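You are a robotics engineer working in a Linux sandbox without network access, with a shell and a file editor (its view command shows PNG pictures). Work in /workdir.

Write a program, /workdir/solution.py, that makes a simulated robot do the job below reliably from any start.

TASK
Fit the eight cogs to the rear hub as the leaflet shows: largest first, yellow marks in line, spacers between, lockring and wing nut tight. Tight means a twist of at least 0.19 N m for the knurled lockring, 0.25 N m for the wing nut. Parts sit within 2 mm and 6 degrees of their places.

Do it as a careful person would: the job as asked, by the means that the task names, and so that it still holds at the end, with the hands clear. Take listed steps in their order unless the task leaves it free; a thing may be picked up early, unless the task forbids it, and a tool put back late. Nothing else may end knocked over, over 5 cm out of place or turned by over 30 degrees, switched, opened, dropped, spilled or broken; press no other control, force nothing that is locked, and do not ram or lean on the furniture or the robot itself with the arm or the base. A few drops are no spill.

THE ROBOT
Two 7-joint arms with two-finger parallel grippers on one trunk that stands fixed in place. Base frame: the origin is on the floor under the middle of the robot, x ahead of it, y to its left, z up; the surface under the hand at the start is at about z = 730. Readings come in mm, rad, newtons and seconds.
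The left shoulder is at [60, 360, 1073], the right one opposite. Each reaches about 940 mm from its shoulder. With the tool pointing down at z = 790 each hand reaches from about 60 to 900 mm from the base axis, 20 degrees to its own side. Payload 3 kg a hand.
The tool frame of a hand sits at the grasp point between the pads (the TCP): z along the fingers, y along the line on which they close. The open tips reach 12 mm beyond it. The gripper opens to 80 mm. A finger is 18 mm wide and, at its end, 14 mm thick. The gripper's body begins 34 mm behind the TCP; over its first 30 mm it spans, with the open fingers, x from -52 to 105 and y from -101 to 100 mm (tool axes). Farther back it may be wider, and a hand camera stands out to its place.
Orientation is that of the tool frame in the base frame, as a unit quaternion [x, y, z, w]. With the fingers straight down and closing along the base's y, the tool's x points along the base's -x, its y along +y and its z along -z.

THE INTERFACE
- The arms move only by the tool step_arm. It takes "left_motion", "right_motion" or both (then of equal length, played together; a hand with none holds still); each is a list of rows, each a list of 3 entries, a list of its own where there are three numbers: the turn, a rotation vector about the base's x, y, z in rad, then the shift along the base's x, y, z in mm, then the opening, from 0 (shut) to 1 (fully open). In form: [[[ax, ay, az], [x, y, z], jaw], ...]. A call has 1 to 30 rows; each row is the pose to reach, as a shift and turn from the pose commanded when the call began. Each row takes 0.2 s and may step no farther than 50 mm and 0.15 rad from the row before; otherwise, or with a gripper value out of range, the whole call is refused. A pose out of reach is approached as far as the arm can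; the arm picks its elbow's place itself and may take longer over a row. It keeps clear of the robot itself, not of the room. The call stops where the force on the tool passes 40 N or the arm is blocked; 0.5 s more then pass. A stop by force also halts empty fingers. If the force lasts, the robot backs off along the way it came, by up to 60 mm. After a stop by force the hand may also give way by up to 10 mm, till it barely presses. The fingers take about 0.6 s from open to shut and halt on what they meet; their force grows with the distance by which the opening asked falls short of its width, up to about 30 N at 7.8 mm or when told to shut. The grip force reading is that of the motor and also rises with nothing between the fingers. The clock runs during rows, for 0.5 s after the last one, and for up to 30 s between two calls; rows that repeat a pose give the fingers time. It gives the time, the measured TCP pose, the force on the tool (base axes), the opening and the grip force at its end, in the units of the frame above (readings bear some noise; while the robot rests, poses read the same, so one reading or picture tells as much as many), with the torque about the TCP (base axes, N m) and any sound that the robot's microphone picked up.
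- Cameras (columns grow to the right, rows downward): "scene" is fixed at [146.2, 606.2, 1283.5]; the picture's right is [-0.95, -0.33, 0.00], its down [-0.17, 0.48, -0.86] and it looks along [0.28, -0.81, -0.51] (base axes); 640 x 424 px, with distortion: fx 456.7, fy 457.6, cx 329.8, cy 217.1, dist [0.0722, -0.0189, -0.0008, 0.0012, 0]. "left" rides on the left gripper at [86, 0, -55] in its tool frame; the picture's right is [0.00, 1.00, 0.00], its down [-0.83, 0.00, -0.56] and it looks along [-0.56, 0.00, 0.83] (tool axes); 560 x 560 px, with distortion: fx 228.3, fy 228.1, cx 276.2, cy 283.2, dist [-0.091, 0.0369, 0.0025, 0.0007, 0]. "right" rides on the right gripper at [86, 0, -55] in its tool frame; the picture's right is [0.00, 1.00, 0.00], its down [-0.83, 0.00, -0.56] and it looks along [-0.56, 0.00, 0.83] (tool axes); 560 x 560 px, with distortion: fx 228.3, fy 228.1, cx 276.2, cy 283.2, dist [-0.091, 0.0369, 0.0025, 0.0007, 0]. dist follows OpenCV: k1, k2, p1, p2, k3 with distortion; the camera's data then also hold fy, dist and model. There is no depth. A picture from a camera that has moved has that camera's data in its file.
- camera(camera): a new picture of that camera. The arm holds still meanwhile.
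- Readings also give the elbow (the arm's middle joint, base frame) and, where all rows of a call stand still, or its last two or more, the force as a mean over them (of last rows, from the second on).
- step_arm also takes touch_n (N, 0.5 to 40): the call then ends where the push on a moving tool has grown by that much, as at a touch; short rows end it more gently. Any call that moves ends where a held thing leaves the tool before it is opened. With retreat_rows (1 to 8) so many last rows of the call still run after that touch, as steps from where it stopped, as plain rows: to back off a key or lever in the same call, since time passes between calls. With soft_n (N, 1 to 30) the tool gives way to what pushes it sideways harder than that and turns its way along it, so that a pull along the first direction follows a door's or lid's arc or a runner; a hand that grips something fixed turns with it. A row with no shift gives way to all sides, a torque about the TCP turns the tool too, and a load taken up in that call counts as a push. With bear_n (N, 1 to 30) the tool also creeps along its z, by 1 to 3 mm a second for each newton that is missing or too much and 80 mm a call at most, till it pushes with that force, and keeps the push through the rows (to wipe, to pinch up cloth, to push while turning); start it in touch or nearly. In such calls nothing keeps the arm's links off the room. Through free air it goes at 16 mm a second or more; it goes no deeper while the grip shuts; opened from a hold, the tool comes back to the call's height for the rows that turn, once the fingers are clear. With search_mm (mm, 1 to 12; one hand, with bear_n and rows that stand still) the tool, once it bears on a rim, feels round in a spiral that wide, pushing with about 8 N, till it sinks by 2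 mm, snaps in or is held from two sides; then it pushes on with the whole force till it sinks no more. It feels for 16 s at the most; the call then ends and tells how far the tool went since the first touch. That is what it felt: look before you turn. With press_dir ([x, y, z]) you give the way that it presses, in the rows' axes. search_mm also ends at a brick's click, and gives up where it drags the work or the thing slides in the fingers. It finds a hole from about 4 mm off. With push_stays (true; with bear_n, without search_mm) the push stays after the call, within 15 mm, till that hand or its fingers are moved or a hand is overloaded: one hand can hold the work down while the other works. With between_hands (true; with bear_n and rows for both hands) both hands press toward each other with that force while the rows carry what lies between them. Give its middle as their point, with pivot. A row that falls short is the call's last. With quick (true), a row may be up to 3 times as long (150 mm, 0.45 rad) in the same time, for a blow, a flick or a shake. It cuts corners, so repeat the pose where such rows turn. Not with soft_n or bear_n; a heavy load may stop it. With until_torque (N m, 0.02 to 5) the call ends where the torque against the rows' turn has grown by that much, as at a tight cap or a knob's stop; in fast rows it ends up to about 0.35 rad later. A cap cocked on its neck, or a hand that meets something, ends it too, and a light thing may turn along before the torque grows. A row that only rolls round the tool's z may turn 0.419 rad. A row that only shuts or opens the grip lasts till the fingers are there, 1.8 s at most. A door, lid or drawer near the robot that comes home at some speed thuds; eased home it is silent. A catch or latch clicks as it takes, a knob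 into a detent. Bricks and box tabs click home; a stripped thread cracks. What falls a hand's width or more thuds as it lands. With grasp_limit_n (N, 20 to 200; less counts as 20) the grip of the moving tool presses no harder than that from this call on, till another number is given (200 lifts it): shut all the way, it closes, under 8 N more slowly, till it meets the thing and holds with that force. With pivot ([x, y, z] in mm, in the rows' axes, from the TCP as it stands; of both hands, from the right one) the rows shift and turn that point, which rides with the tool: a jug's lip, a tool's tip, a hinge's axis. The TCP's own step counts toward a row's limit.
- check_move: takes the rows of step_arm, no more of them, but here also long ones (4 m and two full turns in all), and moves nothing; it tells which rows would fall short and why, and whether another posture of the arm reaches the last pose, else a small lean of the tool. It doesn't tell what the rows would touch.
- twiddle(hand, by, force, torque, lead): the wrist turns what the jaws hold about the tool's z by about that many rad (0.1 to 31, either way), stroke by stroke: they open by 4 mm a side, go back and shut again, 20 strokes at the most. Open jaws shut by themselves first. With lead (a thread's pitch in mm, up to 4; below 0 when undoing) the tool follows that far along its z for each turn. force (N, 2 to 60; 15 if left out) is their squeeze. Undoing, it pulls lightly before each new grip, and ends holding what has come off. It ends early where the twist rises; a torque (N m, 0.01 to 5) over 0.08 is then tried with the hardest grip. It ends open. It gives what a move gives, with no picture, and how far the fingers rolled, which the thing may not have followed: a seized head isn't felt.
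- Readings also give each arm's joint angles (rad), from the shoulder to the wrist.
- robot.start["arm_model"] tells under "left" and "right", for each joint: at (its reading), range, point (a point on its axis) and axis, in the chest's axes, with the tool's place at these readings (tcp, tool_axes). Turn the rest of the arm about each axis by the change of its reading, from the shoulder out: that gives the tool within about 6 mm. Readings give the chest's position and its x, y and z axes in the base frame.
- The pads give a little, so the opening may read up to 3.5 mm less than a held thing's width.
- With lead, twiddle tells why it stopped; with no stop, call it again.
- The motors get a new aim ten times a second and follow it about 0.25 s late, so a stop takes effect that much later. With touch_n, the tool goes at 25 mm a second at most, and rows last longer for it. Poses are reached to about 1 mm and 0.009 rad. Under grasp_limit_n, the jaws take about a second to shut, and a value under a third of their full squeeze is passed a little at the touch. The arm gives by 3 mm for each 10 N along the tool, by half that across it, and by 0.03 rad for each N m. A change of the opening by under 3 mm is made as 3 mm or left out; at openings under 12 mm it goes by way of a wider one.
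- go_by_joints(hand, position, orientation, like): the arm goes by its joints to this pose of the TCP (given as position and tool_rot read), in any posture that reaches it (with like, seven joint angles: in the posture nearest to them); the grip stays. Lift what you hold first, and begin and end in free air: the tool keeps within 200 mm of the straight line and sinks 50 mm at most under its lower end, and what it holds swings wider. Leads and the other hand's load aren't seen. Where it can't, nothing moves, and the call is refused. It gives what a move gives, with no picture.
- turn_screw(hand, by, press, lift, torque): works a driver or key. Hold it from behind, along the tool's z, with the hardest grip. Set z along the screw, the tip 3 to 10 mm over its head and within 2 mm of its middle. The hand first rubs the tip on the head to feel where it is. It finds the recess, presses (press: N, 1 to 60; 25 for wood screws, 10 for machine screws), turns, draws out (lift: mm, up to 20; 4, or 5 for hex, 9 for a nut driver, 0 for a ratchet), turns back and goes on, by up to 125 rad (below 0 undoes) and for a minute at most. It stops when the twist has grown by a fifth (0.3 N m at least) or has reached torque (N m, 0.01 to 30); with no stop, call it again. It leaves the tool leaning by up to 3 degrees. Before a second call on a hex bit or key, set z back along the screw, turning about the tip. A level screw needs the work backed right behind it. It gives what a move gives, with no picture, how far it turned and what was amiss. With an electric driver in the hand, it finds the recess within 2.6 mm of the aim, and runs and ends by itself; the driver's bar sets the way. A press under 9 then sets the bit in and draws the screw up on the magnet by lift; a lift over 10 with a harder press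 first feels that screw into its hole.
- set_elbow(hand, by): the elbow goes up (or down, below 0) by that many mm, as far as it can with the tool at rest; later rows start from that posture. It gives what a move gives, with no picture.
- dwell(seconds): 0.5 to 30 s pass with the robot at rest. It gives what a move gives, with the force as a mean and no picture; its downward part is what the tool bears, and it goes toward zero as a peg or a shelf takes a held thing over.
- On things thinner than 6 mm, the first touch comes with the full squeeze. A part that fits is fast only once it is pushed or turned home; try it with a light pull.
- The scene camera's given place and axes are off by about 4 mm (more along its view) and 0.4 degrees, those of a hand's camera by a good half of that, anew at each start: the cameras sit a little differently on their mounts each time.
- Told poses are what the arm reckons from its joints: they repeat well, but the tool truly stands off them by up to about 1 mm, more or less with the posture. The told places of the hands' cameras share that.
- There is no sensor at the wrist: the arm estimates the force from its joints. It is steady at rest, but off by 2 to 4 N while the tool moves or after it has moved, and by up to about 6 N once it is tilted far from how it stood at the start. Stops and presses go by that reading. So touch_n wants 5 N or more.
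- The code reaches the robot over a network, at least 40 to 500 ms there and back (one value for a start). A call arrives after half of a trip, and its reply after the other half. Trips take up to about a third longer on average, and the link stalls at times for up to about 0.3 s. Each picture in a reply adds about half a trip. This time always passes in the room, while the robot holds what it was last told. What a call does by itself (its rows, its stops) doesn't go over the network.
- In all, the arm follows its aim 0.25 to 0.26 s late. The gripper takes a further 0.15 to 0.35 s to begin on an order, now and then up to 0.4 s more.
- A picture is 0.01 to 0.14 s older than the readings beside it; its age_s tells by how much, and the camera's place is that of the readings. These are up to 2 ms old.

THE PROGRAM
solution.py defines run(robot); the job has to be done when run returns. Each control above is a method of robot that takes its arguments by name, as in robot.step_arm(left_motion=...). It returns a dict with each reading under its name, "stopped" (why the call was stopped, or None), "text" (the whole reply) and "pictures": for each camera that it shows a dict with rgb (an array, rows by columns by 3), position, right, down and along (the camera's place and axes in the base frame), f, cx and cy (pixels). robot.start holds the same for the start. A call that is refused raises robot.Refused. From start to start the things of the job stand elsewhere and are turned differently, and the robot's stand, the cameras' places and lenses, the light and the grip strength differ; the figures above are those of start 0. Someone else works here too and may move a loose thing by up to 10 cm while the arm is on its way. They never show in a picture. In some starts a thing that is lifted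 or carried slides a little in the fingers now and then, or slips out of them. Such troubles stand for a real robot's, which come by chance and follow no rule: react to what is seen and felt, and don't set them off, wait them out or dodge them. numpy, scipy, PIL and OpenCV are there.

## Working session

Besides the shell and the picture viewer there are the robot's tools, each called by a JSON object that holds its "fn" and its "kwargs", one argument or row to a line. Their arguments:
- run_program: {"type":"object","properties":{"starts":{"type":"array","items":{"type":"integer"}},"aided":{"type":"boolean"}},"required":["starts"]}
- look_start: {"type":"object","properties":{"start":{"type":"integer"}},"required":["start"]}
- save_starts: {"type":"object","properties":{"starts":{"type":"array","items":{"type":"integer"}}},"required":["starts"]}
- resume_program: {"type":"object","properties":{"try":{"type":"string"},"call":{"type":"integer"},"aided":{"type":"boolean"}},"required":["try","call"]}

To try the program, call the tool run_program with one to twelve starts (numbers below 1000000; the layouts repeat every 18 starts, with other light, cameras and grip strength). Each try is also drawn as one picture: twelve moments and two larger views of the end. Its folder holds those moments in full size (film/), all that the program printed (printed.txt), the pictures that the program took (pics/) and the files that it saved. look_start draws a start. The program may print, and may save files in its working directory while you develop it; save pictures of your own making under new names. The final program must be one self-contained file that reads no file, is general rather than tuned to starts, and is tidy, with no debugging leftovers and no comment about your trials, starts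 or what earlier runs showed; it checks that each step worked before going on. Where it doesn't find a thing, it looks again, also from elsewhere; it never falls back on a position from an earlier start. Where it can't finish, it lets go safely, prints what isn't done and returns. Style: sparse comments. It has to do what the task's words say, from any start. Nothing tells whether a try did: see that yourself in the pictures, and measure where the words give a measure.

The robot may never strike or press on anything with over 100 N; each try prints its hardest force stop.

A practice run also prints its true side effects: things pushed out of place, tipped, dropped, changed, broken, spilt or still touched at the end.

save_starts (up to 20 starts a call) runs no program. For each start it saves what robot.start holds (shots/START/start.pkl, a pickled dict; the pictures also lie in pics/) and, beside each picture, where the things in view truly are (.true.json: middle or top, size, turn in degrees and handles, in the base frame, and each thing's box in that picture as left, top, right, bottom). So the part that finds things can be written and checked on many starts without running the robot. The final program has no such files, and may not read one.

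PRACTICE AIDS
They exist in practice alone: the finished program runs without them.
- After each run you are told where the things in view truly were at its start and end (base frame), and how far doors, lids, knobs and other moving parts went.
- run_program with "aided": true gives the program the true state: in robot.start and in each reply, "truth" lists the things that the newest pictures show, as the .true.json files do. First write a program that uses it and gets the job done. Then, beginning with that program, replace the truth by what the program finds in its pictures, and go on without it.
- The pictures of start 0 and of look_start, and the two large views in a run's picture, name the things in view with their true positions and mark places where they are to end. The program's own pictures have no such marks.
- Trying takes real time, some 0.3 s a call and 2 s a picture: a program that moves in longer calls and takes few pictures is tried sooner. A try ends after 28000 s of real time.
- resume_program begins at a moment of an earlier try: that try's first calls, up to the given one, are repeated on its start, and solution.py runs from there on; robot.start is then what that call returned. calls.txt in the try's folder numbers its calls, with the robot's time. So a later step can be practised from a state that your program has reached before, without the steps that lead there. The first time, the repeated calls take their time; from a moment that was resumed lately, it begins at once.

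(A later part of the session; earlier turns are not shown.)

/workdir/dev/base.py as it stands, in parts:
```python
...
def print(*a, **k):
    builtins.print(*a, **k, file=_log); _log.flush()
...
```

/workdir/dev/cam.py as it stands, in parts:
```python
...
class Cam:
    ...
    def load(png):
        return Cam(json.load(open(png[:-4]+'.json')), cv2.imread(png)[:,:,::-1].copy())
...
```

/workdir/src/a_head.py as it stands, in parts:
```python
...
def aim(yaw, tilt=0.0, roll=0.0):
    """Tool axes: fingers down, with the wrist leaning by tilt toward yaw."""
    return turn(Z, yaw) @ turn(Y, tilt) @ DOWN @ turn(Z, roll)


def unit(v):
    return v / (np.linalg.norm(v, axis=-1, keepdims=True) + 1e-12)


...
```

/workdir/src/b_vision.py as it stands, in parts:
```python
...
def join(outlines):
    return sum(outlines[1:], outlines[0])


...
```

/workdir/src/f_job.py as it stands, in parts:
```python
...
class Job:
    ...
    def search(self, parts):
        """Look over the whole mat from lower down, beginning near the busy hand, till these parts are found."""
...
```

```bash
cd /workdir; dev/lg 030_start77 366 420 230 | cut -c1-230 | head -90
```

```text
 645.8 #366 . r 2 479.6 -289.7 949.9 y-89.6 t33.5 w 80.0 g 0.1 F [0.7, -1.7, -3.4] Tz -0.25 q7 1.0 
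 647.3 #367 . r 4 480.2 -342.6 980.0 y-89.7 t33.5 w 80.0 g 0.0 F [1.0, -2.7, -1.3] Tz -0.2 q7 1.0 
 650.9 #368 . l 15 446.4 -52.1 950.3 y-24.8 t0.0 w 66.0 g 0.0 F [-0.7, 3.3, 0.4] Tz 0.09 q7 0.5 
 652.8 #369 . l 6 445.9 -53.4 813.6 y-24.7 t0.2 w 66.0 g 0.0 F [-0.6, 1.0, 0.0] Tz 0.26 q7 0.6 
 652.8 #370 pin 12-tooth cog 0.84 P(445.6 -53.0 762.0 y-165.2 l0.0) true []
 652.8 #370 < approach Grip(left 445.6 -53.0 770.3 y-25.2 t0.0 ((0, 8.3), 0))
 655.5 #371 . l 9 445.6 -52.6 770.1 y-25.2 t0.2 w 66.0 g 0.0 F [-1.1, 1.9, -2.9] Tz 0.19 q7 0.6 {touch_n: 8} 
 657.8 #372 . l 3 445.7 -52.4 770.0 y-25.2 t0.2 w 50.6 g 17.2 F [-1.3, 1.6, -3.0] Tz 0.17 q7 0.6 {grasp_limit_n: 20} 
 659.1 #373 . l 3 445.7 -52.4 770.0 y-25.2 t0.2 w 50.2 g 35.9 F [-1.2, 1.6, -3.0] Tz 0.17 q7 0.6 {grasp_limit_n: 200} 
 660.6 #374 . l 4 445.6 -52.4 786.3 y-25.2 t0.2 w 50.2 g 36.6 F [0.8, 1.6, -4.4] Tz 0.14 q7 0.6 
 662.4 #375 . r 6 479.7 -500.9 979.9 y-89.6 t33.8 w 80.0 g 0.0 F [0.9, -0.9, -0.9] Tz -0.23 q7 0.8 
 663.9 #376 . l 4 445.6 -52.3 933.3 y-25.2 t0.1 w 50.2 g 35.3 F [-0.7, 1.2, -2.9] Tz -0.01 q7 0.5 
 666.0 #377 . l 7 533.9 -211.2 933.7 y-39.9 t0.3 w 50.2 g 35.7 F [-0.5, 2.6, -0.2] Tz 0.06 q7 0.3 
 666.0 #378 < in_hand P(534.2 -211.4 925.4 y-179.6 l0.3) q 0.68 true []
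 666.0 #378 < spot_hub True P(480.7 -164.5 870.5 y-179.8 l0.0) agree 0.40
 668.4 #379 . l 7 480.5 -163.8 934.0 y-40.2 t0.2 w 0.0 g 25.2 F [-0.9, 3.2, -2.3] Tz 0.18 q7 0.3 [STOP 7 (left hand): the held thing left the tool]
 668.4 #379 ! line_up it slipped out of the fingers
 668.4 #379 ! thread_on it slipped out of the fingers
 668.4 #379 ! mount it slipped out of the fingers
 668.4 #379 12-tooth cog: it slipped out of the fingers
 669.9 #380 . l 3 480.3 -164.1 933.9 y-40.2 t0.2 w 12.0 g 0.1 F [-1.0, 3.1, -2.4] Tz 0.17 q7 0.3 
 671.0 #381 . l 2 480.6 -163.9 950.4 y-40.2 t0.2 w 12.0 g 0.0 F [1.2, 1.8, -1.9] Tz 0.05 q7 0.3 
 672.2 #382 . r 3 479.7 -500.6 980.1 y-89.6 t33.8 w 80.0 g 0.0 F [0.1, -2.2, -1.7] Tz -0.22 q7 0.8 
 673.1 #383 . r 1 479.7 -500.6 980.1 y-89.6 t33.8 w 80.0 g 0.0 F [0.1, -2.2, -1.7] Tz -0.22 q7 0.8 
 673.1 #383 > is_on 12-tooth cog
 673.1 #383 > see_on_hub left 12-tooth cog
 677.2 #384 . l 17 480.5 -39.4 949.8 y90.2 t34.0 w 79.8 g 0.2 F [1.2, 0.0, 0.4] Tz -0.14 q7 1.5 
 678.6 #385 . l 4 480.7 -39.7 895.1 y89.9 t33.9 w 79.8 g 0.1 F [0.7, 0.3, -0.4] Tz -0.04 q7 1.3 
 678.6 #386 < spot_hub True P(480.7 -164.3 870.5 y179.7 l0.0) agree 0.34
 678.6 #386 CHECK 12-tooth cog 0.12 dz -0.5 []
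 678.6 #386 < see_on_hub None
 678.6 #386 > see_on_hub right 12-tooth cog
 680.0 #387 . l 2 480.5 -39.6 950.0 y89.9 t33.9 w 79.8 g 0.1 F [0.4, 1.2, -2.1] Tz -0.01 q7 1.5 
 681.5 #388 . l 4 481.2 0.7 979.8 y89.9 t33.9 w 79.8 g 0.0 F [-0.4, 0.8, -2.6] Tz 0.12 q7 1.4 
 683.2 #389 . r 5 480.6 -288.9 949.7 y-90.1 t33.9 w 80.0 g 0.0 F [1.2, -3.5, -0.9] Tz -0.09 q7 1.0 
 684.6 #390 . r 4 480.3 -289.6 896.0 y-90.0 t34.1 w 80.0 g 0.1 F [0.3, -2.2, -3.2] Tz -0.2 q7 0.8 
 684.6 #391 < spot_hub False P(480.7 -164.3 870.5 y179.7 l0.0) agree 0.11
 684.6 #391 < spot_hub False P(480.7 -164.3 870.5 y179.7 l0.0) agree 0.11
 684.6 #391 CHECK 12-tooth cog 0.13 dz 4.4 []
 684.6 #391 < see_on_hub None
 684.6 #391 < is_on False
 684.6 #391 > search [12-tooth cog]
 686.3 #392 . l 3 480.5 31.3 980.0 y89.9 t33.9 w 79.8 g 0.0 F [1.7, -0.2, -0.7] Tz 0.09 q7 1.4 
 687.1 #393 . r 1 480.7 -289.9 929.9 y-90.1 t34.0 w 80.0 g 0.0 F [0.6, -1.0, -3.4] Tz -0.24 q7 0.9 
 690.6 #394 . r 14 563.9 -258.0 929.7 y0.5 t34.1 w 80.0 g 0.0 F [1.4, -1.3, -1.9] Tz -0.18 q7 0.1 
 690.6 #395 > take_stock [v] [[372,672],[-409,-109]] [12-tooth cog]
 690.6 #395 < take_stock None 
 692.9 #396 . r 6 401.5 -259.5 929.6 y-0.2 t34.0 w 80.0 g 0.1 F [0.7, 0.2, -0.6] Tz -0.09 q7 0.2 
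 692.9 #397 > take_stock [v] [[210,510],[-410,-110]] [12-tooth cog]
 692.9 #397 < take_stock None 
 695.2 #398 . r 6 564.0 -448.7 950.7 y-0.1 t34.2 w 80.0 g 0.1 F [0.6, 1.0, -1.4] Tz -0.11 q7 -0.1 
 696.6 #399 . r 4 564.0 -449.3 869.8 y-0.2 t34.2 w 80.0 g 0.0 F [1.9, 0.0, -2.9] Tz -0.15 q7 -0.1 
 696.6 #400 > take_stock [v] [[373,673],[-600,-300]] [12-tooth cog]
 696.6 #400 < take_stock None 
 698.1 #401 . r 2 563.5 -449.4 930.1 y-0.1 t33.8 w 80.0 g 0.0 F [0.6, 0.5, -1.3] Tz -0.05 q7 -0.1 
 699.6 #402 . r 4 400.9 -448.6 949.2 y-0.2 t33.8 w 80.0 g 0.3 F [1.4, -0.2, -2.5] Tz -0.15 q7 -0.1 
 701.0 #403 . r 4 401.2 -448.6 870.5 y0.4 t34.2 w 80.0 g 0.0 F [0.6, -0.4, -2.8] Tz -0.33 q7 -0.1 
 701.0 #404 > take_stock [v] [[210,510],[-600,-300]] [12-tooth cog]
 701.0 #404 < take_stock None 
 705.0 #405 . l 14 564.1 -68.5 930.2 y-0.2 t34.0 w 79.8 g 0.1 F [-0.6, 1.5, 0.3] Tz 0.31 q7 0.7 
 705.0 #406 > take_stock [v] [[373,673],[-220,79]] [12-tooth cog]
 705.0 #406 < take_stock None 
 707.6 #407 . l 6 400.5 -68.0 930.5 y0.2 t34.1 w 79.8 g 0.1 F [-0.3, 1.8, -0.9] Tz 0.23 q7 0.7 
 707.6 #408 > take_stock [v] [[209,509],[-219,80]] [12-tooth cog]
 707.6 #408 < take_stock None 
 711.0 #409 . l 6 563.7 120.6 949.6 y0.2 t33.8 w 79.8 g 0.0 F [0.3, 2.2, -0.1] Tz 0.52 q7 0.4 
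 713.3 #410 . l 4 564.8 122.9 870.0 y-0.1 t34.2 w 79.8 g 0.0 F [0.1, 1.2, -0.4] Tz 0.29 q7 0.4 
 713.3 #411 > take_stock [v] [[374,674],[-29,270]] [12-tooth cog]
 713.3 #411 < take_stock None 
 715.1 #412 . l 2 565.1 123.2 930.7 y-0.1 t34.1 w 79.8 g 0.0 F [0.3, 2.1, -1.8] Tz 0.32 q7 0.4 
 716.6 #413 . l 4 400.2 123.2 949.4 y-0.1 t34.0 w 79.8 g 0.1 F [0.8, 1.3, 0.7] Tz 0.26 q7 0.4 
 718.0 #414 . l 4 401.4 120.3 869.4 y0.2 t34.2 w 79.8 g 0.1 F [0.6, 2.4, -1.0] Tz 0.32 q7 0.4 
 718.0 #415 > take_stock [v] [[210,510],[-31,268]] [12-tooth cog]
 718.0 #415 < take_stock None 
 718.0 #415 < search None
 718.0 #415 ! approach it was not found
 718.0 #415 ! mount it was not found
 718.0 #415 12-tooth cog: it was not found
 720.1 #416 . l 3 401.3 120.4 869.4 y0.2 t34.2 w 79.8 g 0.0 F [0.6, 2.4, -1.0] Tz 0.32 q7 0.4 
 722.0 #417 . l 6 401.4 120.9 950.4 y0.2 t34.2 w 79.8 g 0.1 F [-0.4, 2.4, -0.8] Tz 0.37 q7 0.4 
 723.2 #418 . r 3 401.2 -448.7 870.5 y0.4 t34.2 w 80.0 g 0.0 F [0.2, 0.5, -2.5] Tz -0.14 q7 -0.1 
 725.1 #419 . r 6 401.2 -449.3 950.2 y0.4 t34.1 w 80.0 g 0.0 F [1.6, -2.4, -1.3] Tz -0.35 q7 -0.1 
 725.1 #419 > is_on 12-tooth cog
 725.1 #419 > see_on_hub left 12-tooth cog
 728.2 #420 . l 12 480.4 -39.3 950.1 y89.8 t34.1 w 79.8 g 0.1 F [0.0, 1.7, -0.8] Tz -0.01 q7 1.5 
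```

```bash
cd /workdir; for d in runs/030_*; do echo -n "$(basename $d) "; awk '/=========/{p=$0} /let_go/&&/</{ if (p ~ /lockring/) printf "%s ", $5} /> nip_up/{ if (p ~ /lockring/) printf "| "}' $d/log.txt; grep -m1 -E '^ *[0-9.]+ #[0-9]+ +\. . step 1[23] .* w (39|40)\..* g ' $d/log.txt | sed -E 's/.* g ([0-9.]+) .*/ g=\1/'; done; grep -h "stretched" runs/0[12]*/log.txt runs/030*/log.txt | sed -E 's/ +/ /g' | cut -c1-70,150-330 | head -30
```

```text
030_start72 0.00 0.00 -0.04 0.04 -0.17 -0.13 -0.03 -0.02 0.22 0.14 | 0.29 0.19 0.34  g=29.8
030_start73 -0.04 0.05 0.00 -0.02 0.00 -0.11 0.03 0.04 0.24 0.16 | 0.01 0.16 0.11 0.20 0.07 0.20 0.16 0.04 | 0.21 0.20 0.27  g=20.7
030_start74 -0.03 0.02 0.03 -0.01 0.01 0.03 0.06 -0.05 -0.02 0.01 | 0.53 0.15 0.32  g=20.0
030_start75 0.03 -0.04 0.00 -0.02 0.03 0.03 0.01 -0.05 0.16 0.18 | 0.37 0.21  g=23.2
030_start76 -0.05 -0.02 0.04 -0.04 0.04 -0.04 -0.03 0.01 0.37 0.29 | 0.46 0.21  g=41.4
030_start77 030_start78 -0.02 0.03 0.01 0.16 0.03 0.05 -0.04 0.04 0.48  g=35.2
030_start79 0.03 -0.02 -0.06 -0.01 -0.01 0.09 -0.04 -0.02 0.47  g=36.0
030_start80 -0.04 0.06 -0.01 0.02 -0.07 0.00 -0.04 -0.12 0.43 0.54 | 0.35 0.50  g=38.9
030_start81 -0.02 -0.04 -0.01 0.07 0.04 0.10 -0.01 -0.12 0.14 0.27 | 0.24 0.16 0.18 0.19 0.26  g=22.7
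030_start82 0.04 -0.06 0.07 0.10 0.00 0.03 -0.02 0.06 0.28 0.32 | 0.10 0.28 0.11 0.30  g=24.2
030_start83 0.01 0.02 0.08 0.02 -0.02 0.02 -0.02 0.01 0.25 0.34 | 0.56 0.20 0.51  g=34.9
 794.3 #445 . r step 16 657.2 -45.9 950.6 y27.2 t32.6 w 33.1 g 0.0 F [, approached as far as the arm can: row 16 (row 16: the arm is stretched; short by 8.0 mm and 0.052 rad)']
 796.0 #446 . r step 6 655.8 -41.3 818.1 y29.7 t33.8 w 33.1 g 0.0 F [0, approached as far as the arm can: row 4 (row 4: the arm is stretched; short by 19.0 mm and 0.017 rad)']
 801.9 #450 . r step 9 653.9 -41.9 927.3 y29.7 t33.6 w 45.4 g 0.1 F [2, approached as far as the arm can: row 8 (row 8: the arm is stretched; short by 8.0 mm and 0.0 rad)']
 803.4 #451 . r step 5 656.5 -39.7 822.4 y30.2 t33.7 w 33.1 g 0.1 F [1h, approached as far as the arm can: row 3 (row 3: the arm is stretched; short by 21.0 mm and 0.0 rad)']
 809.2 #455 . r step 9 654.9 -40.9 921.3 y30.3 t33.5 w 45.4 g 0.1 F [1h, approached as far as the arm can: row 8 (row 8: the arm is stretched; short by 14.0 mm and 0.0 rad)']
 810.7 #456 . r step 5 656.6 -40.6 819.2 y29.7 t33.6 w 33.1 g 0.1 F [0h, approached as far as the arm can: row 3 (row 3: the arm is stretched; short by 21.0 mm and 0.0 rad)']
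 816.6 #460 . r step 9 654.9 -41.4 928.0 y29.6 t33.4 w 45.4 g 0.0 F [0h, approached as far as the arm can: row 8 (row 8: the arm is stretched; short by 8.0 mm and 0.0 rad)']
 818.2 #461 . r step 5 656.9 -39.9 821.5 y30.2 t33.8 w 33.1 g 0.0 F [0 approached as far as the arm can: row 3 (row 3: the arm is stretched; short by 22.0 mm and 0.0 rad)']
 824.2 #465 . r step 9 655.0 -41.4 928.4 y30.1 t33.4 w 45.4 g 0.0 F [0h, approached as far as the arm can: row 8 (row 8: the arm is stretched; short by 8.0 mm and 0.0 rad)']
 825.9 #466 . r step 5 656.2 -39.7 811.4 y30.3 t33.6 w 33.1 g 0.0 F [0, approached as far as the arm can: row 3 (row 3: the arm is stretched; short by 11.0 mm and 0.0 rad)']
 831.8 #470 . r step 10 655.0 -41.2 929.0 y30.0 t33.4 w 45.4 g 0.0 F [h, approached as far as the arm can: row 9 (row 9: the arm is stretched; short by 7.0 mm and 0.0 rad)']
 836.7 #474 . r step 2 654.1 -41.5 942.0 y30.0 t33.1 w 57.2 g 0.1 F [1h, approached as far as the arm can: row 2 (row 2: the arm is stretched; short by 8.0 mm and 0.0 rad)']
```

```bash
cd /workdir; ls runs | sed 's/_.*//' | uniq -c | tr '\n' ' '; echo; python3 - <<'E'
import glob,re
for f in sorted(glob.glob('runs/*/log.txt')):
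    L=open(f).read().split('\n'); part=''
    for i,l in enumerate(L):
        if '=====' in l: part=l.split('=========')[1].split('real')[0].strip()
        if 'left the tool' in l:
            nxt=[re.sub(r' +',' ',x).split('!')[1].split()[0] for x in L[i+1:i+5] if ' ! ' in x]
            l=re.sub(r' +',' ',l)
            print(f.split('/')[1],part,' '.join(l.split()[1:11]),re.search(r'in row \d+',l)[0],nxt)
E
```

```text
      1 002       1 003       1 004       1 005       1 006       1 007       4 008       2 009       1 010       1 011       1 012       4 013       1 014       1 015       1 016       5 017      10 018       2 019       1 020       6 021       6 022       6 023       5 024       6 025       2 026      12 027      12 028      12 029      12 030 
016_start9  3.14 dq7 2.658 dt 4.1 [ -2.8 -3.1 917.5] F in row 9 []
023_start0 wing nut #111 . r step 9 479.1 -164.2 908.3 y34.7 t0.3 in row 4 ['screw_down', 'mount']
024_start0 wing nut #67 . r step 4 322.6 -435.8 772.0 y-57.2 t19.8 in row 4 ['take', 'mount']
026_start9 13-tooth cog #382 . l step 4 560.4 55.8 910.9 y65.4 t33.8 in row 4 ['line_up', 'thread_on', 'mount']
028_start56 washer #488 . r step 3 478.1 -64.8 902.2 y0.3 t0.4 in row 3 ['thread_on', 'mount']
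028_start58 17-tooth cog #171 . l step 4 560.0 150.9 899.8 y90.3 t33.9 in row 4 ['line_up', 'thread_on', 'mount']
028_start59 washer #498 . l step 3 478.8 -164.5 902.3 y0.2 t0.2 in row 3 ['thread_on', 'mount']
029_start4 14-tooth cog #70 . l step 10 459.5 -7.7 937.0 y-112.4 t0.1 in row 6 ['line_up', 'thread_on', 'mount']
030_start74 19-tooth cog #97 . l step 4 340.2 246.8 785.9 y74.8 t34.0 in row 4 ['take', 'mount']
030_start74 15-tooth cog #248 . l step 4 332.2 137.4 919.7 y79.8 t34.4 in row 4 ['line_up', 'thread_on', 'mount']
030_start77 12-tooth cog #379 . l step 7 480.5 -163.8 934.0 y-40.2 t0.2 in row 7 ['line_up', 'thread_on', 'mount']
030_start78 lockring #428 . l step 13 585.5 -104.0 890.5 y114.9 t1.1 in row 13 ['screw_down', 'mount']
030_start79 lockring #434 . l step 13 570.0 -30.0 891.5 y-144.6 t0.7 in row 9 ['screw_down', 'mount']
```

```bash
cd /workdir; ls runs/030_start77 runs/030_start77/film 2>/dev/null | head -30; ls runs/030_start77/pics 2>/dev/null | wc -l; cat src/b_vision.py
```

```text
runs/030_start77:
calls.txt
film.png
log.txt
looks.pkl
printed.txt
solution.py
0


# ---------------------------------------------------------------- pictures

BLUE, STEEL, WOOD, YELLOW, RED, BRASS = range(6)
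# log(red / blue) and greenness of each colour, less those of the mat
TINTS = np.array([(0, 0.05), (0.47, 0.08), (1.05, 0.2), (2.2, 2.0), (1.3, -1.1), (1.45, 0.9)], np.float32)


class View:
    """A picture with the pose of its camera."""

    def __init__(self, picture, pose, rgb=None):
        self.picture, self.pose = picture, pose
        self.rgb = picture['rgb'] if rgb is None else rgb
        self.free = np.ones(self.rgb.shape[:2], np.float32)
        self.solids = []
        self.mat = np.zeros(2)

    def project(self, points):
        lens = self.picture
        k1, k2, p1, p2, k3 = lens['dist']
        q = ((points - self.pose.p) @ self.pose.R).astype(np.float32)
        depth = np.maximum(q[..., 2], 1.0)
        x, y = np.clip(q[..., 0] / depth, -3, 3), np.clip(q[..., 1] / depth, -3, 3)
        r2 = x * x + y * y
        gain = 1 + r2 * (k1 + r2 * (k2 + r2 * k3))
        u = lens['f'] * (x * gain + 2 * p1 * x * y + p2 * (r2 + 2 * x * x)) + lens['cx'] - 0.5
        v = lens['fy'] * (y * gain + p1 * (r2 + 2 * y * y) + 2 * p2 * x * y) + lens['cy'] - 0.5
        return np.stack([u, v], -1).astype(np.float32)

    @cached_property
    def tone(self):
        return cv2.GaussianBlur(np.sqrt(self.rgb.astype(np.float32) * 255), (0, 0), 0.7)

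    @cached_property
    def grain(self):
        return edge_field(self.tone)

    def sees(self, points):
        """1 where neither the frame, the hand nor a known upright cylinder hides a point."""
        seen = sample(self.free, self.project(points)[None])[0] > 0.99
        ray = self.pose.p - points
        level = ray[:, :2]
        for centre, radius, low, high in self.solids:
            first, last = (np.clip((z - points[:, 2]) / ray[:, 2], 0, 1) for z in (low, high))
            offset = centre[:2] - points[:, :2]
            t = np.clip((offset * level).sum(1) / ((level * level).sum(1) + 1e-9), first, last)
            gap = np.linalg.norm(offset - t[:, None] * level, axis=1)
            seen &= (gap > radius - 0.3) | (points[:, 2] > high - 0.3)
        return seen.astype(np.float32)

    def blank(self, shape, hole=None):
        """Leave out what lies behind a convex shape, but for a hole through it."""
        cover = np.ones_like(self.free)
        for points, value in ((shape, 0), (hole, 1)):
            if points is not None:
                cv2.fillConvexPoly(cover, cv2.convexHull(np.round(self.project(points)).astype(np.int32)), value)
        self.free *= cover

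    def tints(self, points):
        return tint(sample(self.tone, self.project(points)[None]))[0]

    def lightness(self, points):
        return np.median(sample(self.tone, self.project(points)[None])[0].mean(1)) + 1

    def shows(self, colour, points):
        """For each point, whether it has that colour."""
        return colour_of(self.tints(points) - self.mat) == colour

    def share(self, colour, points):
        seen = self.sees(points)
        return float(self.shows(colour, points) @ seen / max(seen.sum(), 0.25 * len(seen)))


def tint(tone):
    red, green, blue = np.moveaxis(np.log(tone * tone / 255 + 3), -1, 0)
    return np.stack([red - blue, 3 * (green - (red + blue) / 2)], -1)


def colour_of(tints):
    return np.argmin([((tints - known) ** 2).sum(-1) for known in TINTS], 0)


def sample(image, uv, how=cv2.INTER_LINEAR):
    uv = np.asarray(uv, np.float32)
    return cv2.remap(image, uv[..., 0], uv[..., 1], how, borderMode=cv2.BORDER_CONSTANT)


def edge_field(tone, floor=4.0):
    """Edge direction as a doubled angle, near length 1 on any clear edge."""
    gx, gy = cv2.Sobel(tone, -1, 1, 0, scale=0.125), cv2.Sobel(tone, -1, 0, 1, scale=0.125)
    xx, yy, xy = (cv2.GaussianBlur(np.einsum('ijk,ijk->ij', a, b), (0, 0), 0.8)
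                  for a, b in ((gx, gx), (gy, gy), (gx, gy)))
    return np.dstack([xx - yy, 2 * xy]) / (xx + yy + floor ** 2)[..., None]


class Outline:
    """Edges of a model: points, tangents (material on the left), the wall under each, and round shafts."""

    def __init__(self, points, tangents, wall=0.0, shafts=()):
        self.points, self.tangents, self.shafts = points, tangents, tuple(shafts)
        self.wall = np.zeros(len(points)) + wall

    def __add__(self, other):
        return Outline(np.vstack([self.points, other.points]), np.vstack([self.tangents, other.tangents]),
                       np.hstack([self.wall, other.wall]), self.shafts + other.shafts)

    def thinned(self, count):
        step = 1 + len(self.points) // count
        return Outline(self.points[::step], self.tangents[::step], self.wall[::step], self.shafts)

    def lifted(self, by):
        return Outline(self.points + by * Z, self.tangents, self.wall,
                       [(radius, low + by, high + by) for radius, low, high in self.shafts])

    def at(self, pose, view):
        whole, eye = self, pose.inverse().place(view.pose.p)
        for (radius, low, high), side in product(self.shafts, (-1, 1)):
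            graze = np.degrees(np.arccos(min(radius / np.hypot(eye[0], eye[1]), 1)))
            foot = turn(Z, heading(eye) + side * graze)[:, 0] * radius
            whole += line(foot + low * Z, foot + high * Z, int(high - low) // 2 + 2)
        return Outline(pose.place(whole.points), whole.tangents @ pose.R.T, whole.wall)


def join(outlines):
    return sum(outlines[1:], outlines[0])


def shaft(radius, low, high):
    return Outline(np.zeros((0, 3)), np.zeros((0, 3)), shafts=[(radius, low, high)])


def arc(radius, angles, z=0.0, wall=0.0, hole=False):
    """Edge at radius(angle), or at a fixed radius, round the z axis."""
    def point(a):
        r = radius(a) if callable(radius) else radius
        return np.stack([r * np.cos(a), r * np.sin(a), z + 0 * a], -1)
    return Outline(point(angles), unit(point(angles + 1e-4) - point(angles - 1e-4)) * (-1 if hole else 1), wall)


def circle(radius, z=0.0, wall=0.0, hole=False):
    return arc(radius, np.linspace(0, 2 * np.pi, int(16 + 2.5 * radius), endpoint=False), z, wall, hole)


def line(a, b, count, wall=0.0):
    a, b = np.array(a, float), np.array(b, float)
    return Outline(np.linspace(a, b, count), np.tile(unit(b - a), (count, 1)), wall)


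def trace(view, outline, up):
    """Where an outline lies in a picture: pixels, normals and how far each can be trusted."""
    uv = view.project(outline.points)
    along = unit(view.project(outline.points + 0.3 * outline.tangents) - uv)
    sight = view.pose.p - outline.points
    facing = np.maximum((np.cross(outline.tangents, up) * sight).sum(1), 0)
    wall = facing * outline.wall * view.picture['f'] / (sight * sight).sum(1)
    trust = 1 / (1 + (wall / 0.5) ** 2) + 0.4 * np.clip((wall - 3) / 2, 0, 1)
    return uv, np.stack([along[:, 1], -along[:, 0]], 1), trust * view.sees(outline.points)


def doubled(normal):
    return np.stack([normal[:, 0] ** 2 - normal[:, 1] ** 2, 2 * normal[:, 0] * normal[:, 1]], 1)


def match(view, outline, pose, shifts):
    """For each shift of the pose, how much of the outline lies near edges of the right direction."""
    placed = outline.at(pose, view)
    _, normal, trust = trace(view, placed, pose.R[:, 2])
    found = sample(view.grain, view.project(placed.points + shifts[:, None]))
    return np.einsum('snk,nk->s', found, doubled(normal) * trust[:, None]) / max(trust.sum(), 0.2 * len(trust))


def hunt(view, outline, poses, shifts):
    """The best of all shifts of all poses."""
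    sparse = outline.thinned(150)
    scores = np.array([match(view, sparse, pose, shifts) for pose in poses])
    i, k = np.unravel_index(scores.argmax(), scores.shape)
    return poses[i].moved(shifts[k])


def nearest_edges(view, uv, normal, reach):
    steps = span(reach + 1, 0.25)
    across = np.stack([-normal[:, 1], normal[:, 0]], 1)
    profile = sum(sample(view.tone, (uv + k * across)[:, None] + steps[:, None] * normal[:, None], cv2.INTER_CUBIC)
                  for k in (-0.7, 0, 0.7)) / 3
    slope = np.linalg.norm(profile[:, 4:] - profile[:, :-4], axis=2)
    before, here, after = slope[:, :-2], slope[:, 1:-1], slope[:, 2:]
    steps = steps[3:-3]
    peaks = np.where((here >= before) & (here > after), here, 0)
    best = np.arange(len(uv)), np.argmax(peaks * np.exp(-0.5 * (steps / reach) ** 2), 1)
    bend = np.minimum(before[best] - 2 * here[best] + after[best], -1e-6)
    return steps[best[1]] + 0.25 * np.clip(0.5 * (before[best] - after[best]) / bend, -1, 1), peaks[best]


def agreement(view, outline, pose):
    """The share of the outline that lies right on edges of the picture."""
    uv, normal, trust = trace(view, outline.at(pose, view), pose.R[:, 2])
    gap, _ = nearest_edges(view, uv, normal, 1.5)
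    along = np.clip(1.5 * (sample(view.grain, uv[None])[0] * doubled(normal)).sum(1), 0, 1)
    return float(trust @ (along * np.exp(-(gap / 0.8) ** 2)) / max(trust.sum(), 0.2 * len(trust)))


def fit(views, outline, pose, slack, reaches=(3, 2, 1.5, 1.5)):
    """Pull a pose onto the edges. slack: how far it may be off in x, y, z (mm) and about them (degrees)."""
    slack = np.array(slack, float) + 1e-4
    gone = np.zeros(6)
    for reach in reaches:
        slopes, gaps, weights = [], [], []
        for view in views:
            placed = outline.at(pose, view)
            moves = list(np.eye(3)) + [np.radians(np.cross(axis, placed.points - pose.p)) for axis in np.eye(3)]
            uv, normal, trust = trace(view, placed, pose.R[:, 2])
            gap, strength = nearest_edges(view, uv, normal, reach)
            slopes.append(np.stack([((view.project(placed.points + 0.2 * move) - uv) * normal).sum(1) / 0.2
                                    for move in moves], 1))
            gaps.append(gap)
            weights.append(trust * np.minimum(strength / 10, 1) ** 2)
        slopes, gaps, weights = np.vstack(slopes), np.hstack(gaps), np.hstack(weights)
        step = np.zeros(6)
        for power in (1, 1, 2, 2, 2):
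            weighed = slopes.T * (weights / (1 + ((gaps - slopes @ step) / (0.3 * reach)) ** 2) ** power)
            step = np.linalg.solve(weighed @ slopes + np.diag(slack ** -2), weighed @ gaps - gone / slack ** 2)
        gone += step
        pose = Pose(pose.p + step[:3], Rotation.from_rotvec(np.radians(step[3:])).as_matrix() @ pose.R)
    return pose


def finger_outline(width):
    edges = []
    for side in (-1, 1):
        def at(x, y, z):
            return x, side * (width / 2 + y), z
        edges += [line(at(8.75, 9.4, -4), at(8.75, 9.4, 9), 24), line(at(8.75, 14.6, -4), at(8.75, 14.6, 9), 12),
                  line(at(8.75, 10.2, 10), at(8.75, 13.8, 10), 10), line(at(8.75, 17, -7), at(8.75, 26, -20.2), 12),
                  line(at(7, 8.5, -5.5), at(-7, 8.5, -5.5), 24)]
    return join(edges)


class Eye:
    """A hand camera, set right on its mount by the look of the hand's own fingers."""

    def __init__(self, picture, tool):
        axes = np.array([picture['right'], picture['down'], picture['along']], float).T
        self.told = self.mount = tool.inverse() @ Pose(picture['position'], Rotation.from_matrix(axes).as_matrix())
        self.mat = np.zeros(2)

    def calibrate(self, pictures, width):
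        view = View(pictures[0], self.told, np.mean([p['rgb'] for p in pictures], 0))
        fingers = finger_outline(width)
        shifts = lattice(span(6, 0.75), span(6, 0.75), span(12, 1.5)) @ self.told.R.T
        seen = fit([view], fingers, hunt(view, fingers, [Pose([0, 0, 0])], shifts), (9, 9, 9, 0, 0, 0))
        self.mount = self.told.moved(-seen.p)

    def view(self, picture, tool, width):
        view = View(picture, tool @ self.mount)
        view.mat = self.mat
        view.free[:4] = view.free[-4:] = view.free[:, :4] = view.free[:, -4:] = 0
        shapes = [lattice((-25, 25), span(100, 25), (-36, -60))]
        for side in (-1, 1):
            tip, neck, knee = (lattice((-9.5, 9.5), side * (width / 2 + np.array(y)), z) for y, z in
                               (((-0.5, 15.5), (-6.5, 11)), ((8, 17), (-5,)), ((14, 28), (-21, -36))))
            shapes += [tip, np.vstack([neck, knee])]
        for shape in shapes:
            view.blank(tool.place(shape))
        return view
```

```bash
cd /workdir; cat dev/exp6.py; echo ------; cat dev/load.py; echo -----; cat dev/kin.py | head -60; tail -30 runs/030_start77/printed.txt; nproc; free -g | head -2; df -h /workdir | tail -1
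```

```text
MORE = ['nip_up']
_chk = Job.see_on_hub
def _chk2(self, arm, part):
    q = [0]; f = part.quality
    part.quality = lambda v, p: q.append((f(v, p), p)) or q[-1][0]
    try: r = _chk(self, arm, part)
    finally: del part.quality
    print('CHECK', part.name, '%.2f dz %.1f' % (q[-1][0], q[-1][1].p[2] - part.seat), _true(part, q[-1][1].p)); return r
Job.see_on_hub = _chk2
def setup(n, robot):
    _S['limit'] = 300
    plan_ = {0: ([SLEEVE, WASHER], WASHER), 1: ([SLEEVE, WASHER], WASHER), 2: ([SLEEVE, WASHER], WASHER), 3: ([COGS[2]], COGS[2]), 4: ([COGS[5]], COGS[5]),
             5: ([COGS[7]], COGS[7]), 6: ([SPACERS[0]], SPACERS[0]), 7: ([LOCKRING], None), 8: ([SLEEVE, WASHER], SLEEVE), 9: ([NUT], NUT), 10: ([LOCKRING], LOCKRING), 11: ([COGS[1]], COGS[1])}
    _S['only'], _S['drop'] = plan_[n]
    if n == 7: _S['only'] = [LOCKRING, SLEEVE, WASHER]; _S['limit'] = 420
_lu = Job.line_up
def _lu2(self, arm, part, held):
    if part is _S.get('drop'):
        _S['drop'] = None
        sol = self.solids(part); (a, b), (c, d) = self.mat
        spots = [p for p in lattice(np.arange(a + 50, b - 50, 10), np.arange(c + 50, d - 50, 10)) if apart(p, arm.tool.p) < 160]
        p = max(spots, key=lambda p: min(apart(p, s[0]) - s[1] for s in sol))
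        self.go(arm, Pose(raised(p, 850), arm.tool.R)); arm.grip(OPEN); arm.grip(0)
        print('DROPPED at', p, _true(part)); raise Setback('dropped on purpose')
    return _lu(self, arm, part, held)
Job.line_up = _lu2
class _Only(list):
    def append(self, part):
        if part in _S['only']: list.append(self, part)
_i0 = Job.__init__
def _i1(self, robot): _i0(self, robot); self.mounted = _Only()
Job.__init__ = _i1
------
import glob,sys,pickle,json,os
sys.path.insert(0,'/workdir/dev')
for _f in sorted(glob.glob('/workdir/src/[a-y]_*.py')): exec(compile(open(_f).read(),_f,'exec'))
from cam import save,grid,bright
np.set_printoptions(suppress=True,linewidth=200,precision=2)
STARTS=(18,20,21,22,24,26,29,31,34,35)
COGT={21:(-35,215,-80),19:(-140,310,-115),17:(80,215,-60),16:(80,320,-105),15:(-148,200,-90),14:(-35,325,-70),13:(80,120,-125),12:(-35,112,-75)}
SP=[(-80,-125),(70,-125),(-5,-165),(70,-205),(-5,-245),(70,-285),(-5,-325)]
def loadpic(png):
    d=json.load(open(png[:-4]+'.json')); d['rgb']=cv2.imread(png)[:,:,::-1].copy(); return d
def start_eyes(n):
    st=pickle.load(open(f'/workdir/shots/{n%18}/start.pkl','rb'))
    return st,{s:Eye(st['pictures'][s],Pose(st[s+'_position'],Rotation.from_quat(st[s+'_tool_rot']).as_matrix())) for s in('left','right')}
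def dataset(n):
    d=pickle.load(open(f'/workdir/runs/018_start{n}/views.pkl','rb')); st,eyes=start_eyes(n); d['eyes']=eyes; d['q']={}
    for s,e in eyes.items():
        V=[v for v in d['views'] if v['side']==s]
        d['q'][s]=e.calibrate([v['pic'] for v in V[:3]],V[0]['width'])
    d['V']=[eyes[v['side']].view(v['pic'],toolof(v['pic'],v['side']),v['width']) for v in d['views']]
    for s,e in eyes.items(): e.mat[:]=mat_tint([v for v,u in zip(d['V'],d['views']) if u['side']==s][:1],d['H'])
    return d
def overlay(view,placed,up=Z,scale=3,pad=12,box=None,g=0.6):
    uv,n,w=trace(view,placed,up)
    lo=np.clip(uv.min(0)-pad,0,540).astype(int); hi=np.clip(uv.max(0)+pad,20,560).astype(int)
    if box is not None: m=np.clip((lo+hi)//2,box//2,560-box//2); lo,hi=m-box//2,m+box//2
    im=cv2.resize(bright(view.rgb[lo[1]:hi[1],lo[0]:hi[0]],g),None,fx=scale,fy=scale,interpolation=cv2.INTER_CUBIC)
    for a,ww in zip(uv,w): cv2.circle(im,tuple(((a-lo+.5)*scale).astype(int).tolist()),1,(0,255,0) if ww>0.3 else (255,0,255) if ww>0 else (0,0,255),-1)
    return im

_a=np.radians(34.18); MOUNT=Pose([85.7,0,-55.1],np.array([[0,1,0],[-np.cos(_a),0,-np.sin(_a)],[-np.sin(_a),0,np.cos(_a)]]).T)
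def campose(p): return Pose(p['position'],Rotation.from_matrix(np.array([p['right'],p['down'],p['along']],float).T).as_matrix())
def toolof(pic,side): return (campose(pic)@MOUNT.inverse()).moved([0.8,0.4,1.35] if side=='right' else [0,0,-0.2])
def runeyes(folder):
    eyes={}
    for s in('left','right'):
        p=loadpic(f'{folder}/pics/000_{s}.png'); eyes[s]=Eye(p,toolof(p,s)); eyes[s].q=eyes[s].calibrate([p],80); eyes[s].mat[:]=(-0.31,0.03)
    return eyes
def picfiles(folder):
    calls=[int(l.split()[0]) for l in open(f'/workdir/runs/{folder}/calls.txt') if 'camera' in l]
    files=sorted((f for f in glob.glob(f'/workdir/runs/{folder}/pics/*.png') if not os.path.basename(f).startswith('000')),key=lambda f:int(os.path.basename(f).split('_')[0]))
    return dict(zip(calls[::-1],files[::-1]))
def looks(folder):
    L=pickle.load(open(f'/workdir/runs/{folder}/looks.pkl','rb')); out={}; F=picfiles(folder)
    for l in L:
        if l['call'] not in F: continue
        l['file']=F[l['call']]; out[l['call']]=l; l['tool']=Pose(l['p'],l['R']); l['hubpose']=Pose(*l['hub']); l['parts']=[ORDER[i] for i in l['mounted']]
    return out
def viewof(l,solids=True):
    pic=loadpic(l['file']); e=Eye(pic,l['tool']); e.mount=Pose(*l['mount']); e.mat[:]=l['mat']; v=e.view(pic,l['tool'],l['width'])
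    if solids: v.solids=hub_solids(l['hubpose'],l['parts'])
    return v
-----
import numpy as np, pickle
from scipy.spatial.transform import Rotation as Rot
def rod(a,t):
    K=np.array([[0,-a[2],a[1]],[a[2],0,-a[0]],[-a[1],a[0],0]])
    return np.eye(3)+np.sin(t)*K+(1-np.cos(t))*K@K
class Kin:
    def __init__(s,start,side):
        m=start['arm_model'][side]
        C=np.array(start['chest axes']).T; o=np.array(start['chest position'])
        s.at=np.array(m['at']); s.lo,s.hi=np.array(m['range']).T
        s.pt=np.array(m['point'])+o; s.ax=np.array(m['axis']); s.ax/=np.linalg.norm(s.ax,axis=1,keepdims=True)
        s.tcp=np.array(m['tcp'])+o; s.R0=Rot.from_matrix(np.array(m['tool_axes']).T).as_matrix()
    def fk(s,q):
        R=np.eye(3); t=np.zeros(3); P=[];A=[]
        for p,a,d in zip(s.pt,s.ax,q-s.at):
            P.append(R@p+t); A.append(R@a)
            r=rod(a,d); t=t+R@(p-r@p); R=R@r
        p=R@s.tcp+t; P=np.array(P);A=np.array(A)
        return p,R@s.R0,np.vstack([np.cross(A,p-P).T,A.T*200]),P
    def ik(s,p,R,q,pull=None,n=60):
        q=np.array(q,float)
        for i in range(n):
            a,B,J,_=s.fk(q)
            e=np.r_[p-a,200*Rot.from_matrix(R@B.T).as_rotvec()]
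            Ji=J.T@np.linalg.inv(J@J.T+25*np.eye(6)); d=Ji@e
            if pull is not None and i<n-10:
                nv=np.linalg.svd(J)[2][-1]; d=d+nv*np.clip(0.5*nv@pull(q),-0.1,0.1)
            q=np.clip(q+d*min(1,0.3/(abs(d).max()+1e-9)),s.lo+0.02,s.hi-0.02)
        return q,np.linalg.norm(e)
def Rz(a): return Rot.from_rotvec([0, 0, a]).as_matrix()
def Ry(a): return Rot.from_rotvec([0, a, 0]).as_matrix()
def Rx(a): return Rot.from_rotvec([a, 0, 0]).as_matrix()
DOWN = np.array([[-1., 0, 0], [0, 1, 0], [0, 0, -1]])
def ori(yaw, tilt, roll=0): return Rz(np.radians(yaw)) @ Ry(np.radians(tilt)) @ DOWN @ Rz(np.radians(roll))
2
               total        used        free      shared  buff/cache   available
Mem:               3           0           3           0           0           3
/dev/vda        252G  1.8G   80G   3% /
```

View /workdir/runs/030_start77/film.png

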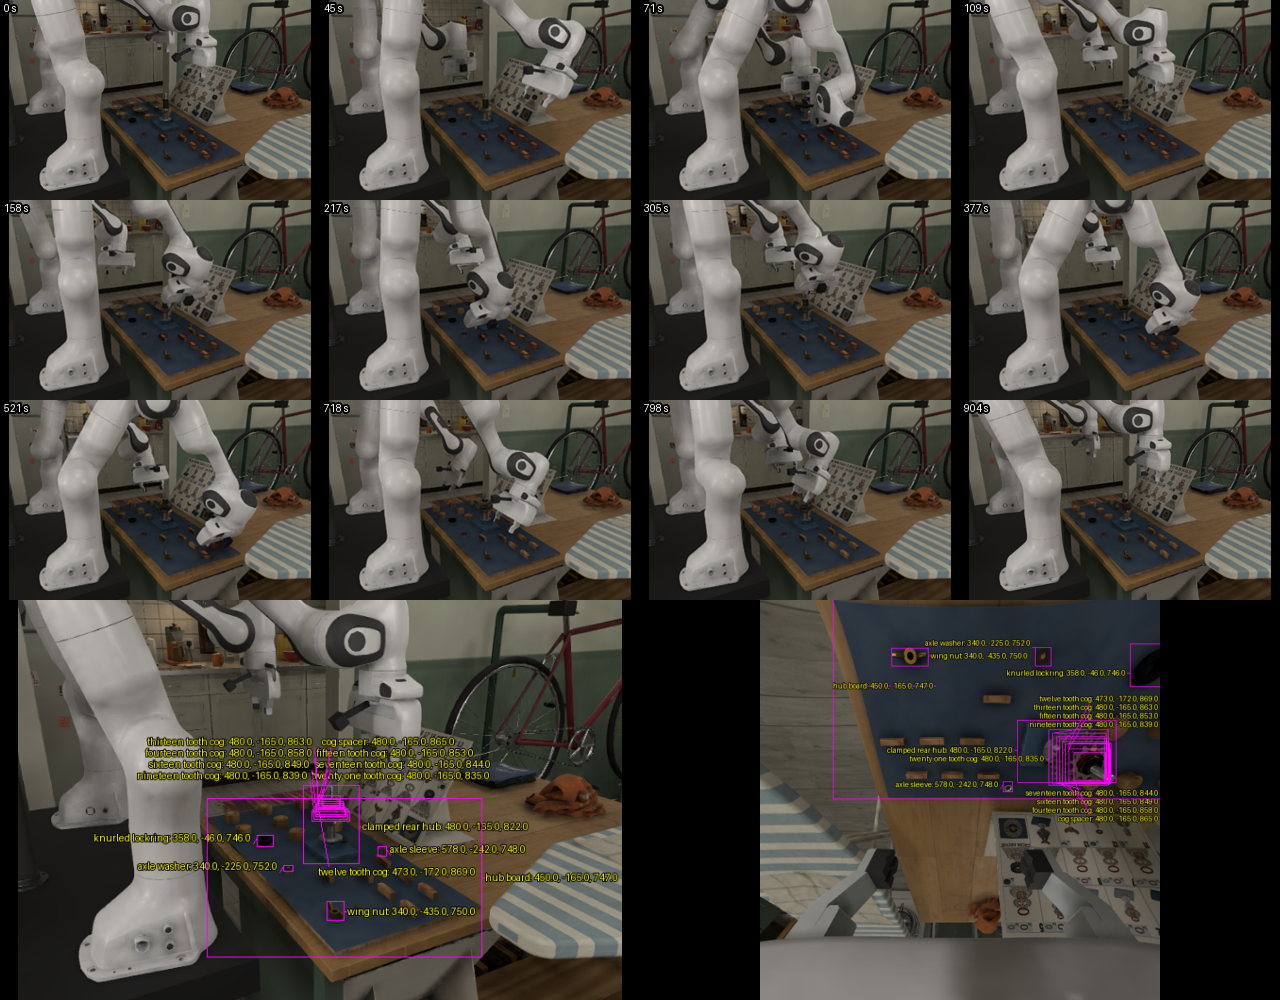

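```bash
cd /workdir; cat > /tmp/r1.py <<'E'
exec(open('/workdir/dev/load.py').read())
import re
sh={'r':np.array([60,-360,1073.]),'l':np.array([60,360,1073.])}
def room(s,p,R):
    out=unit((p-sh[s])*[1,1,0]); return np.linalg.norm(p-207*R[:,2]-88*out-sh[s]), np.linalg.norm(p-207*R[:,2]-sh[s])
for p,y,t in (((655.8,-41.3,818.1),29.7,33.8),((656.2,-39.7,811.4),30.3,33.6),((653.9,-41.9,927.3),29.7,33.6),((657.2,-45.9,950.6),27.2,32.6),((658,-40,800),30,34),((658,-40,758),30,34),((695.7,-82,949.8),-30,20),((696.8,-82.5,757.8),-30,20)):
    print(p,room('r',np.array(p),aim(y,t)))
E
python3 /tmp/r1.py; grep -E "#44[56] " runs/030_start79/log.txt | cut -c1-330; grep -h "< approach" runs/0{27,28,30}*/log.txt | grep -E "Grip\((right|left) (6[0-9][0-9]|7[0-9][0-9])\." | sed -E 's/ +/ /g' | cut -d' ' -f5-12 | sort | uniq | awk '{print}' | head -50; ls shots | head -30; python3 -c "
import pickle;s=pickle.load(open('/workdir/shots/7/start.pkl','rb'));print(s['arm_model']['right'])"
```

```text
(655.8, -41.3, 818.1) (np.float64(707.6712941919548), np.float64(795.1316379433795))
(656.2, -39.7, 811.4) (np.float64(708.9141762181275), np.float64(796.2906488518415))
(653.9, -41.9, 927.3) (np.float64(700.7520642798709), np.float64(788.6944871197178))
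(657.2, -45.9, 950.6) (np.float64(700.2180750931886), np.float64(788.0021954171115))
(658, -40, 800) (np.float64(713.1823058787496), np.float64(800.3851873158732))
(658, -40, 758) (np.float64(720.3538686693806), np.float64(806.7819673016238))
(695.7, -82, 949.8) (np.float64(654.2230335416439), np.float64(741.4636673355806))
(696.8, -82.5, 757.8) (np.float64(662.2864788162555), np.float64(748.6916392295133))
 794.3 #445    . r step 16 657.2 -45.9 950.6 y27.2 t32.6 w 33.1 g 0.0 F [1.0, 0.0, -0.6] Tz 0.1 q 0.4 1.2 0.3 0.4 -0.2 2.1 0.1  ['right hand out of reach, approached as far as the arm can: row 16 (row 16: the arm is stretched; short by 8.0 mm and 0.052 rad)']
 796.0 #446    . r step 6 655.8 -41.3 818.1 y29.7 t33.8 w 33.1 g 0.0 F [0.1, 0.8, -0.1] Tz 0.42 q 0.5 1.4 0.2 0.4 -0.2 1.9 0.0  ['right hand out of reach, approached as far as the arm can: row 4 (row 4: the arm is stretched; short by 19.0 mm and 0.017 rad)']
 796.0 #446   ! approach the arm was held up
 796.0 #446  ! mount the arm was held up
 796.0 #446  sleeve: the arm was held up
approach Grip(left 609.4 202.0 769.5 y90.1 t34.0 ((34,
approach Grip(left 609.4 306.7 769.5 y85.1 t34.0 ((34,
approach Grip(left 609.9 201.5 769.5 y90.0 t34.0 ((34,
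approach Grip(left 610.0 306.7 769.5 y85.0 t34.0 ((34,
approach Grip(left 610.2 107.0 769.5 y65.2 t34.0 ((34,
approach Grip(left 610.7 106.2 769.5 y65.0 t34.0 ((34,
approach Grip(left 659.1 201.8 769.5 y110.0 t34.0 ((34,
approach Grip(left 659.3 152.2 769.5 y110.2 t34.0 ((34,
approach Grip(left 659.5 306.7 769.5 y85.0 t34.0 ((34,
approach Grip(left 659.6 101.6 769.5 y109.9 t34.0 ((34,
approach Grip(left 659.7 101.9 769.5 y109.8 t34.0 ((34,
approach Grip(left 660.0 106.9 769.5 y65.1 t34.0 ((34,
approach Grip(left 660.0 256.9 769.5 y85.2 t34.0 ((34,
approach Grip(left 660.1 201.3 769.5 y110.3 t34.0 ((34,
approach Grip(left 660.5 6.7 769.5 y64.9 t34.0 ((34,
approach Grip(left 660.9 206.5 769.5 y44.9 t34.0 ((34,
approach Grip(left 660.9 306.7 769.5 y85.3 t34.0 ((34,
approach Grip(left 660.9 56.5 769.5 y65.2 t34.0 ((34,
approach Grip(left 660.9 6.8 769.5 y65.0 t34.0 ((34,
approach Grip(left 661.1 206.7 769.5 y44.8 t34.0 ((34,
approach Grip(left 661.2 106.4 769.5 y65.3 t34.0 ((34,
approach Grip(right 600.1 -220.2 764.0 y-89.2 t34.0 ((34,
approach Grip(right 600.1 -300.3 764.0 y-87.7 t34.0 ((34,
approach Grip(right 649.6 -141.0 764.0 y-92.0 t34.0 ((34,
approach Grip(right 649.8 -141.4 764.0 y-90.1 t34.0 ((34,
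approach Grip(right 649.9 -272.5 764.0 y-89.3 t34.0 ((34,
approach Grip(right 649.9 -352.6 764.0 y-89.9 t34.0 ((34,
approach Grip(right 650.0 -192.1 764.0 y-90.0 t34.0 ((34,
approach Grip(right 650.1 -241.7 764.0 y-89.5 t34.0 ((34,
approach Grip(right 650.1 -321.8 764.0 y-89.0 t34.0 ((34,
approach Grip(right 650.1 -401.9 764.0 y-88.3 t34.0 ((34,
approach Grip(right 650.2 -191.9 764.0 y-88.2 t34.0 ((34,
approach Grip(right 650.2 -240.4 764.0 y-90.3 t34.0 ((34,
approach Grip(right 650.2 -301.0 764.0 y-88.5 t34.0 ((34,
approach Grip(right 650.3 -221.2 764.0 y-89.1 t34.0 ((34,
approach Grip(right 650.3 -221.5 764.0 y-89.2 t34.0 ((34,
approach Grip(right 650.3 -241.5 764.0 y-88.1 t34.0 ((34,
approach Grip(right 650.3 -301.4 764.0 y-88.4 t34.0 ((34,
approach Grip(right 650.4 -320.1 764.0 y-88.1 t34.0 ((34,
approach Grip(right 650.4 -400.3 764.0 y-89.1 t34.0 ((34,
approach Grip(right 653.2 -26.6 758.0 y-60.0 t20.0 ((20,
approach Grip(right 695.5 -81.3 758.0 y-45.0 t20.0 ((20,
approach Grip(right 696.3 -82.8 758.0 y-30.0 t20.0 ((20,
0
1
10
11
12
13
14
15
16
17
2
3
4
5
6
7
8
9
{'at': [0.54699, -0.01606, 0.07243, 2.25584, 0.00122, 0.90181, 0.61785], 'range': [[-2.86234, 2.86234], [-1.72788, 1.72788], [-2.86234, 2.86234], [0.10472, 3.03687], [-2.86234, 2.86234], [-0.57596, 3.12414], [-3.64774, 2.07694]], 'point': [[60.0, -360.0, 0.0], [60.0, -360.0, 0.0], [55.6, -362.7, 316.0], [122.8, -314.8, 317.3], [409.9, -110.3, 143.8], [409.9, -110.3, 143.8], [481.6, -59.3, 36.8]], 'axis': [[0.0, 0.0, 1.0], [-0.5201, 0.8541, 0.0], [-0.0138, -0.0084, 0.9999], [-0.5805, 0.8142, -0.0012], [0.6391, 0.4548, -0.6202], [-0.5799, 0.8147, -0.0002], [0.0001, -0.0002, -1.0]], 'slides': [False, False, False, False, False, False, False], 'tcp': [481.6, -59.4, -63.2], 'tool_axes': [[-1.0, -0.0008, -0.0001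], [-0.0008, 1.0, -0.0002], [0.0001, -0.0002, -1.0]]}
```

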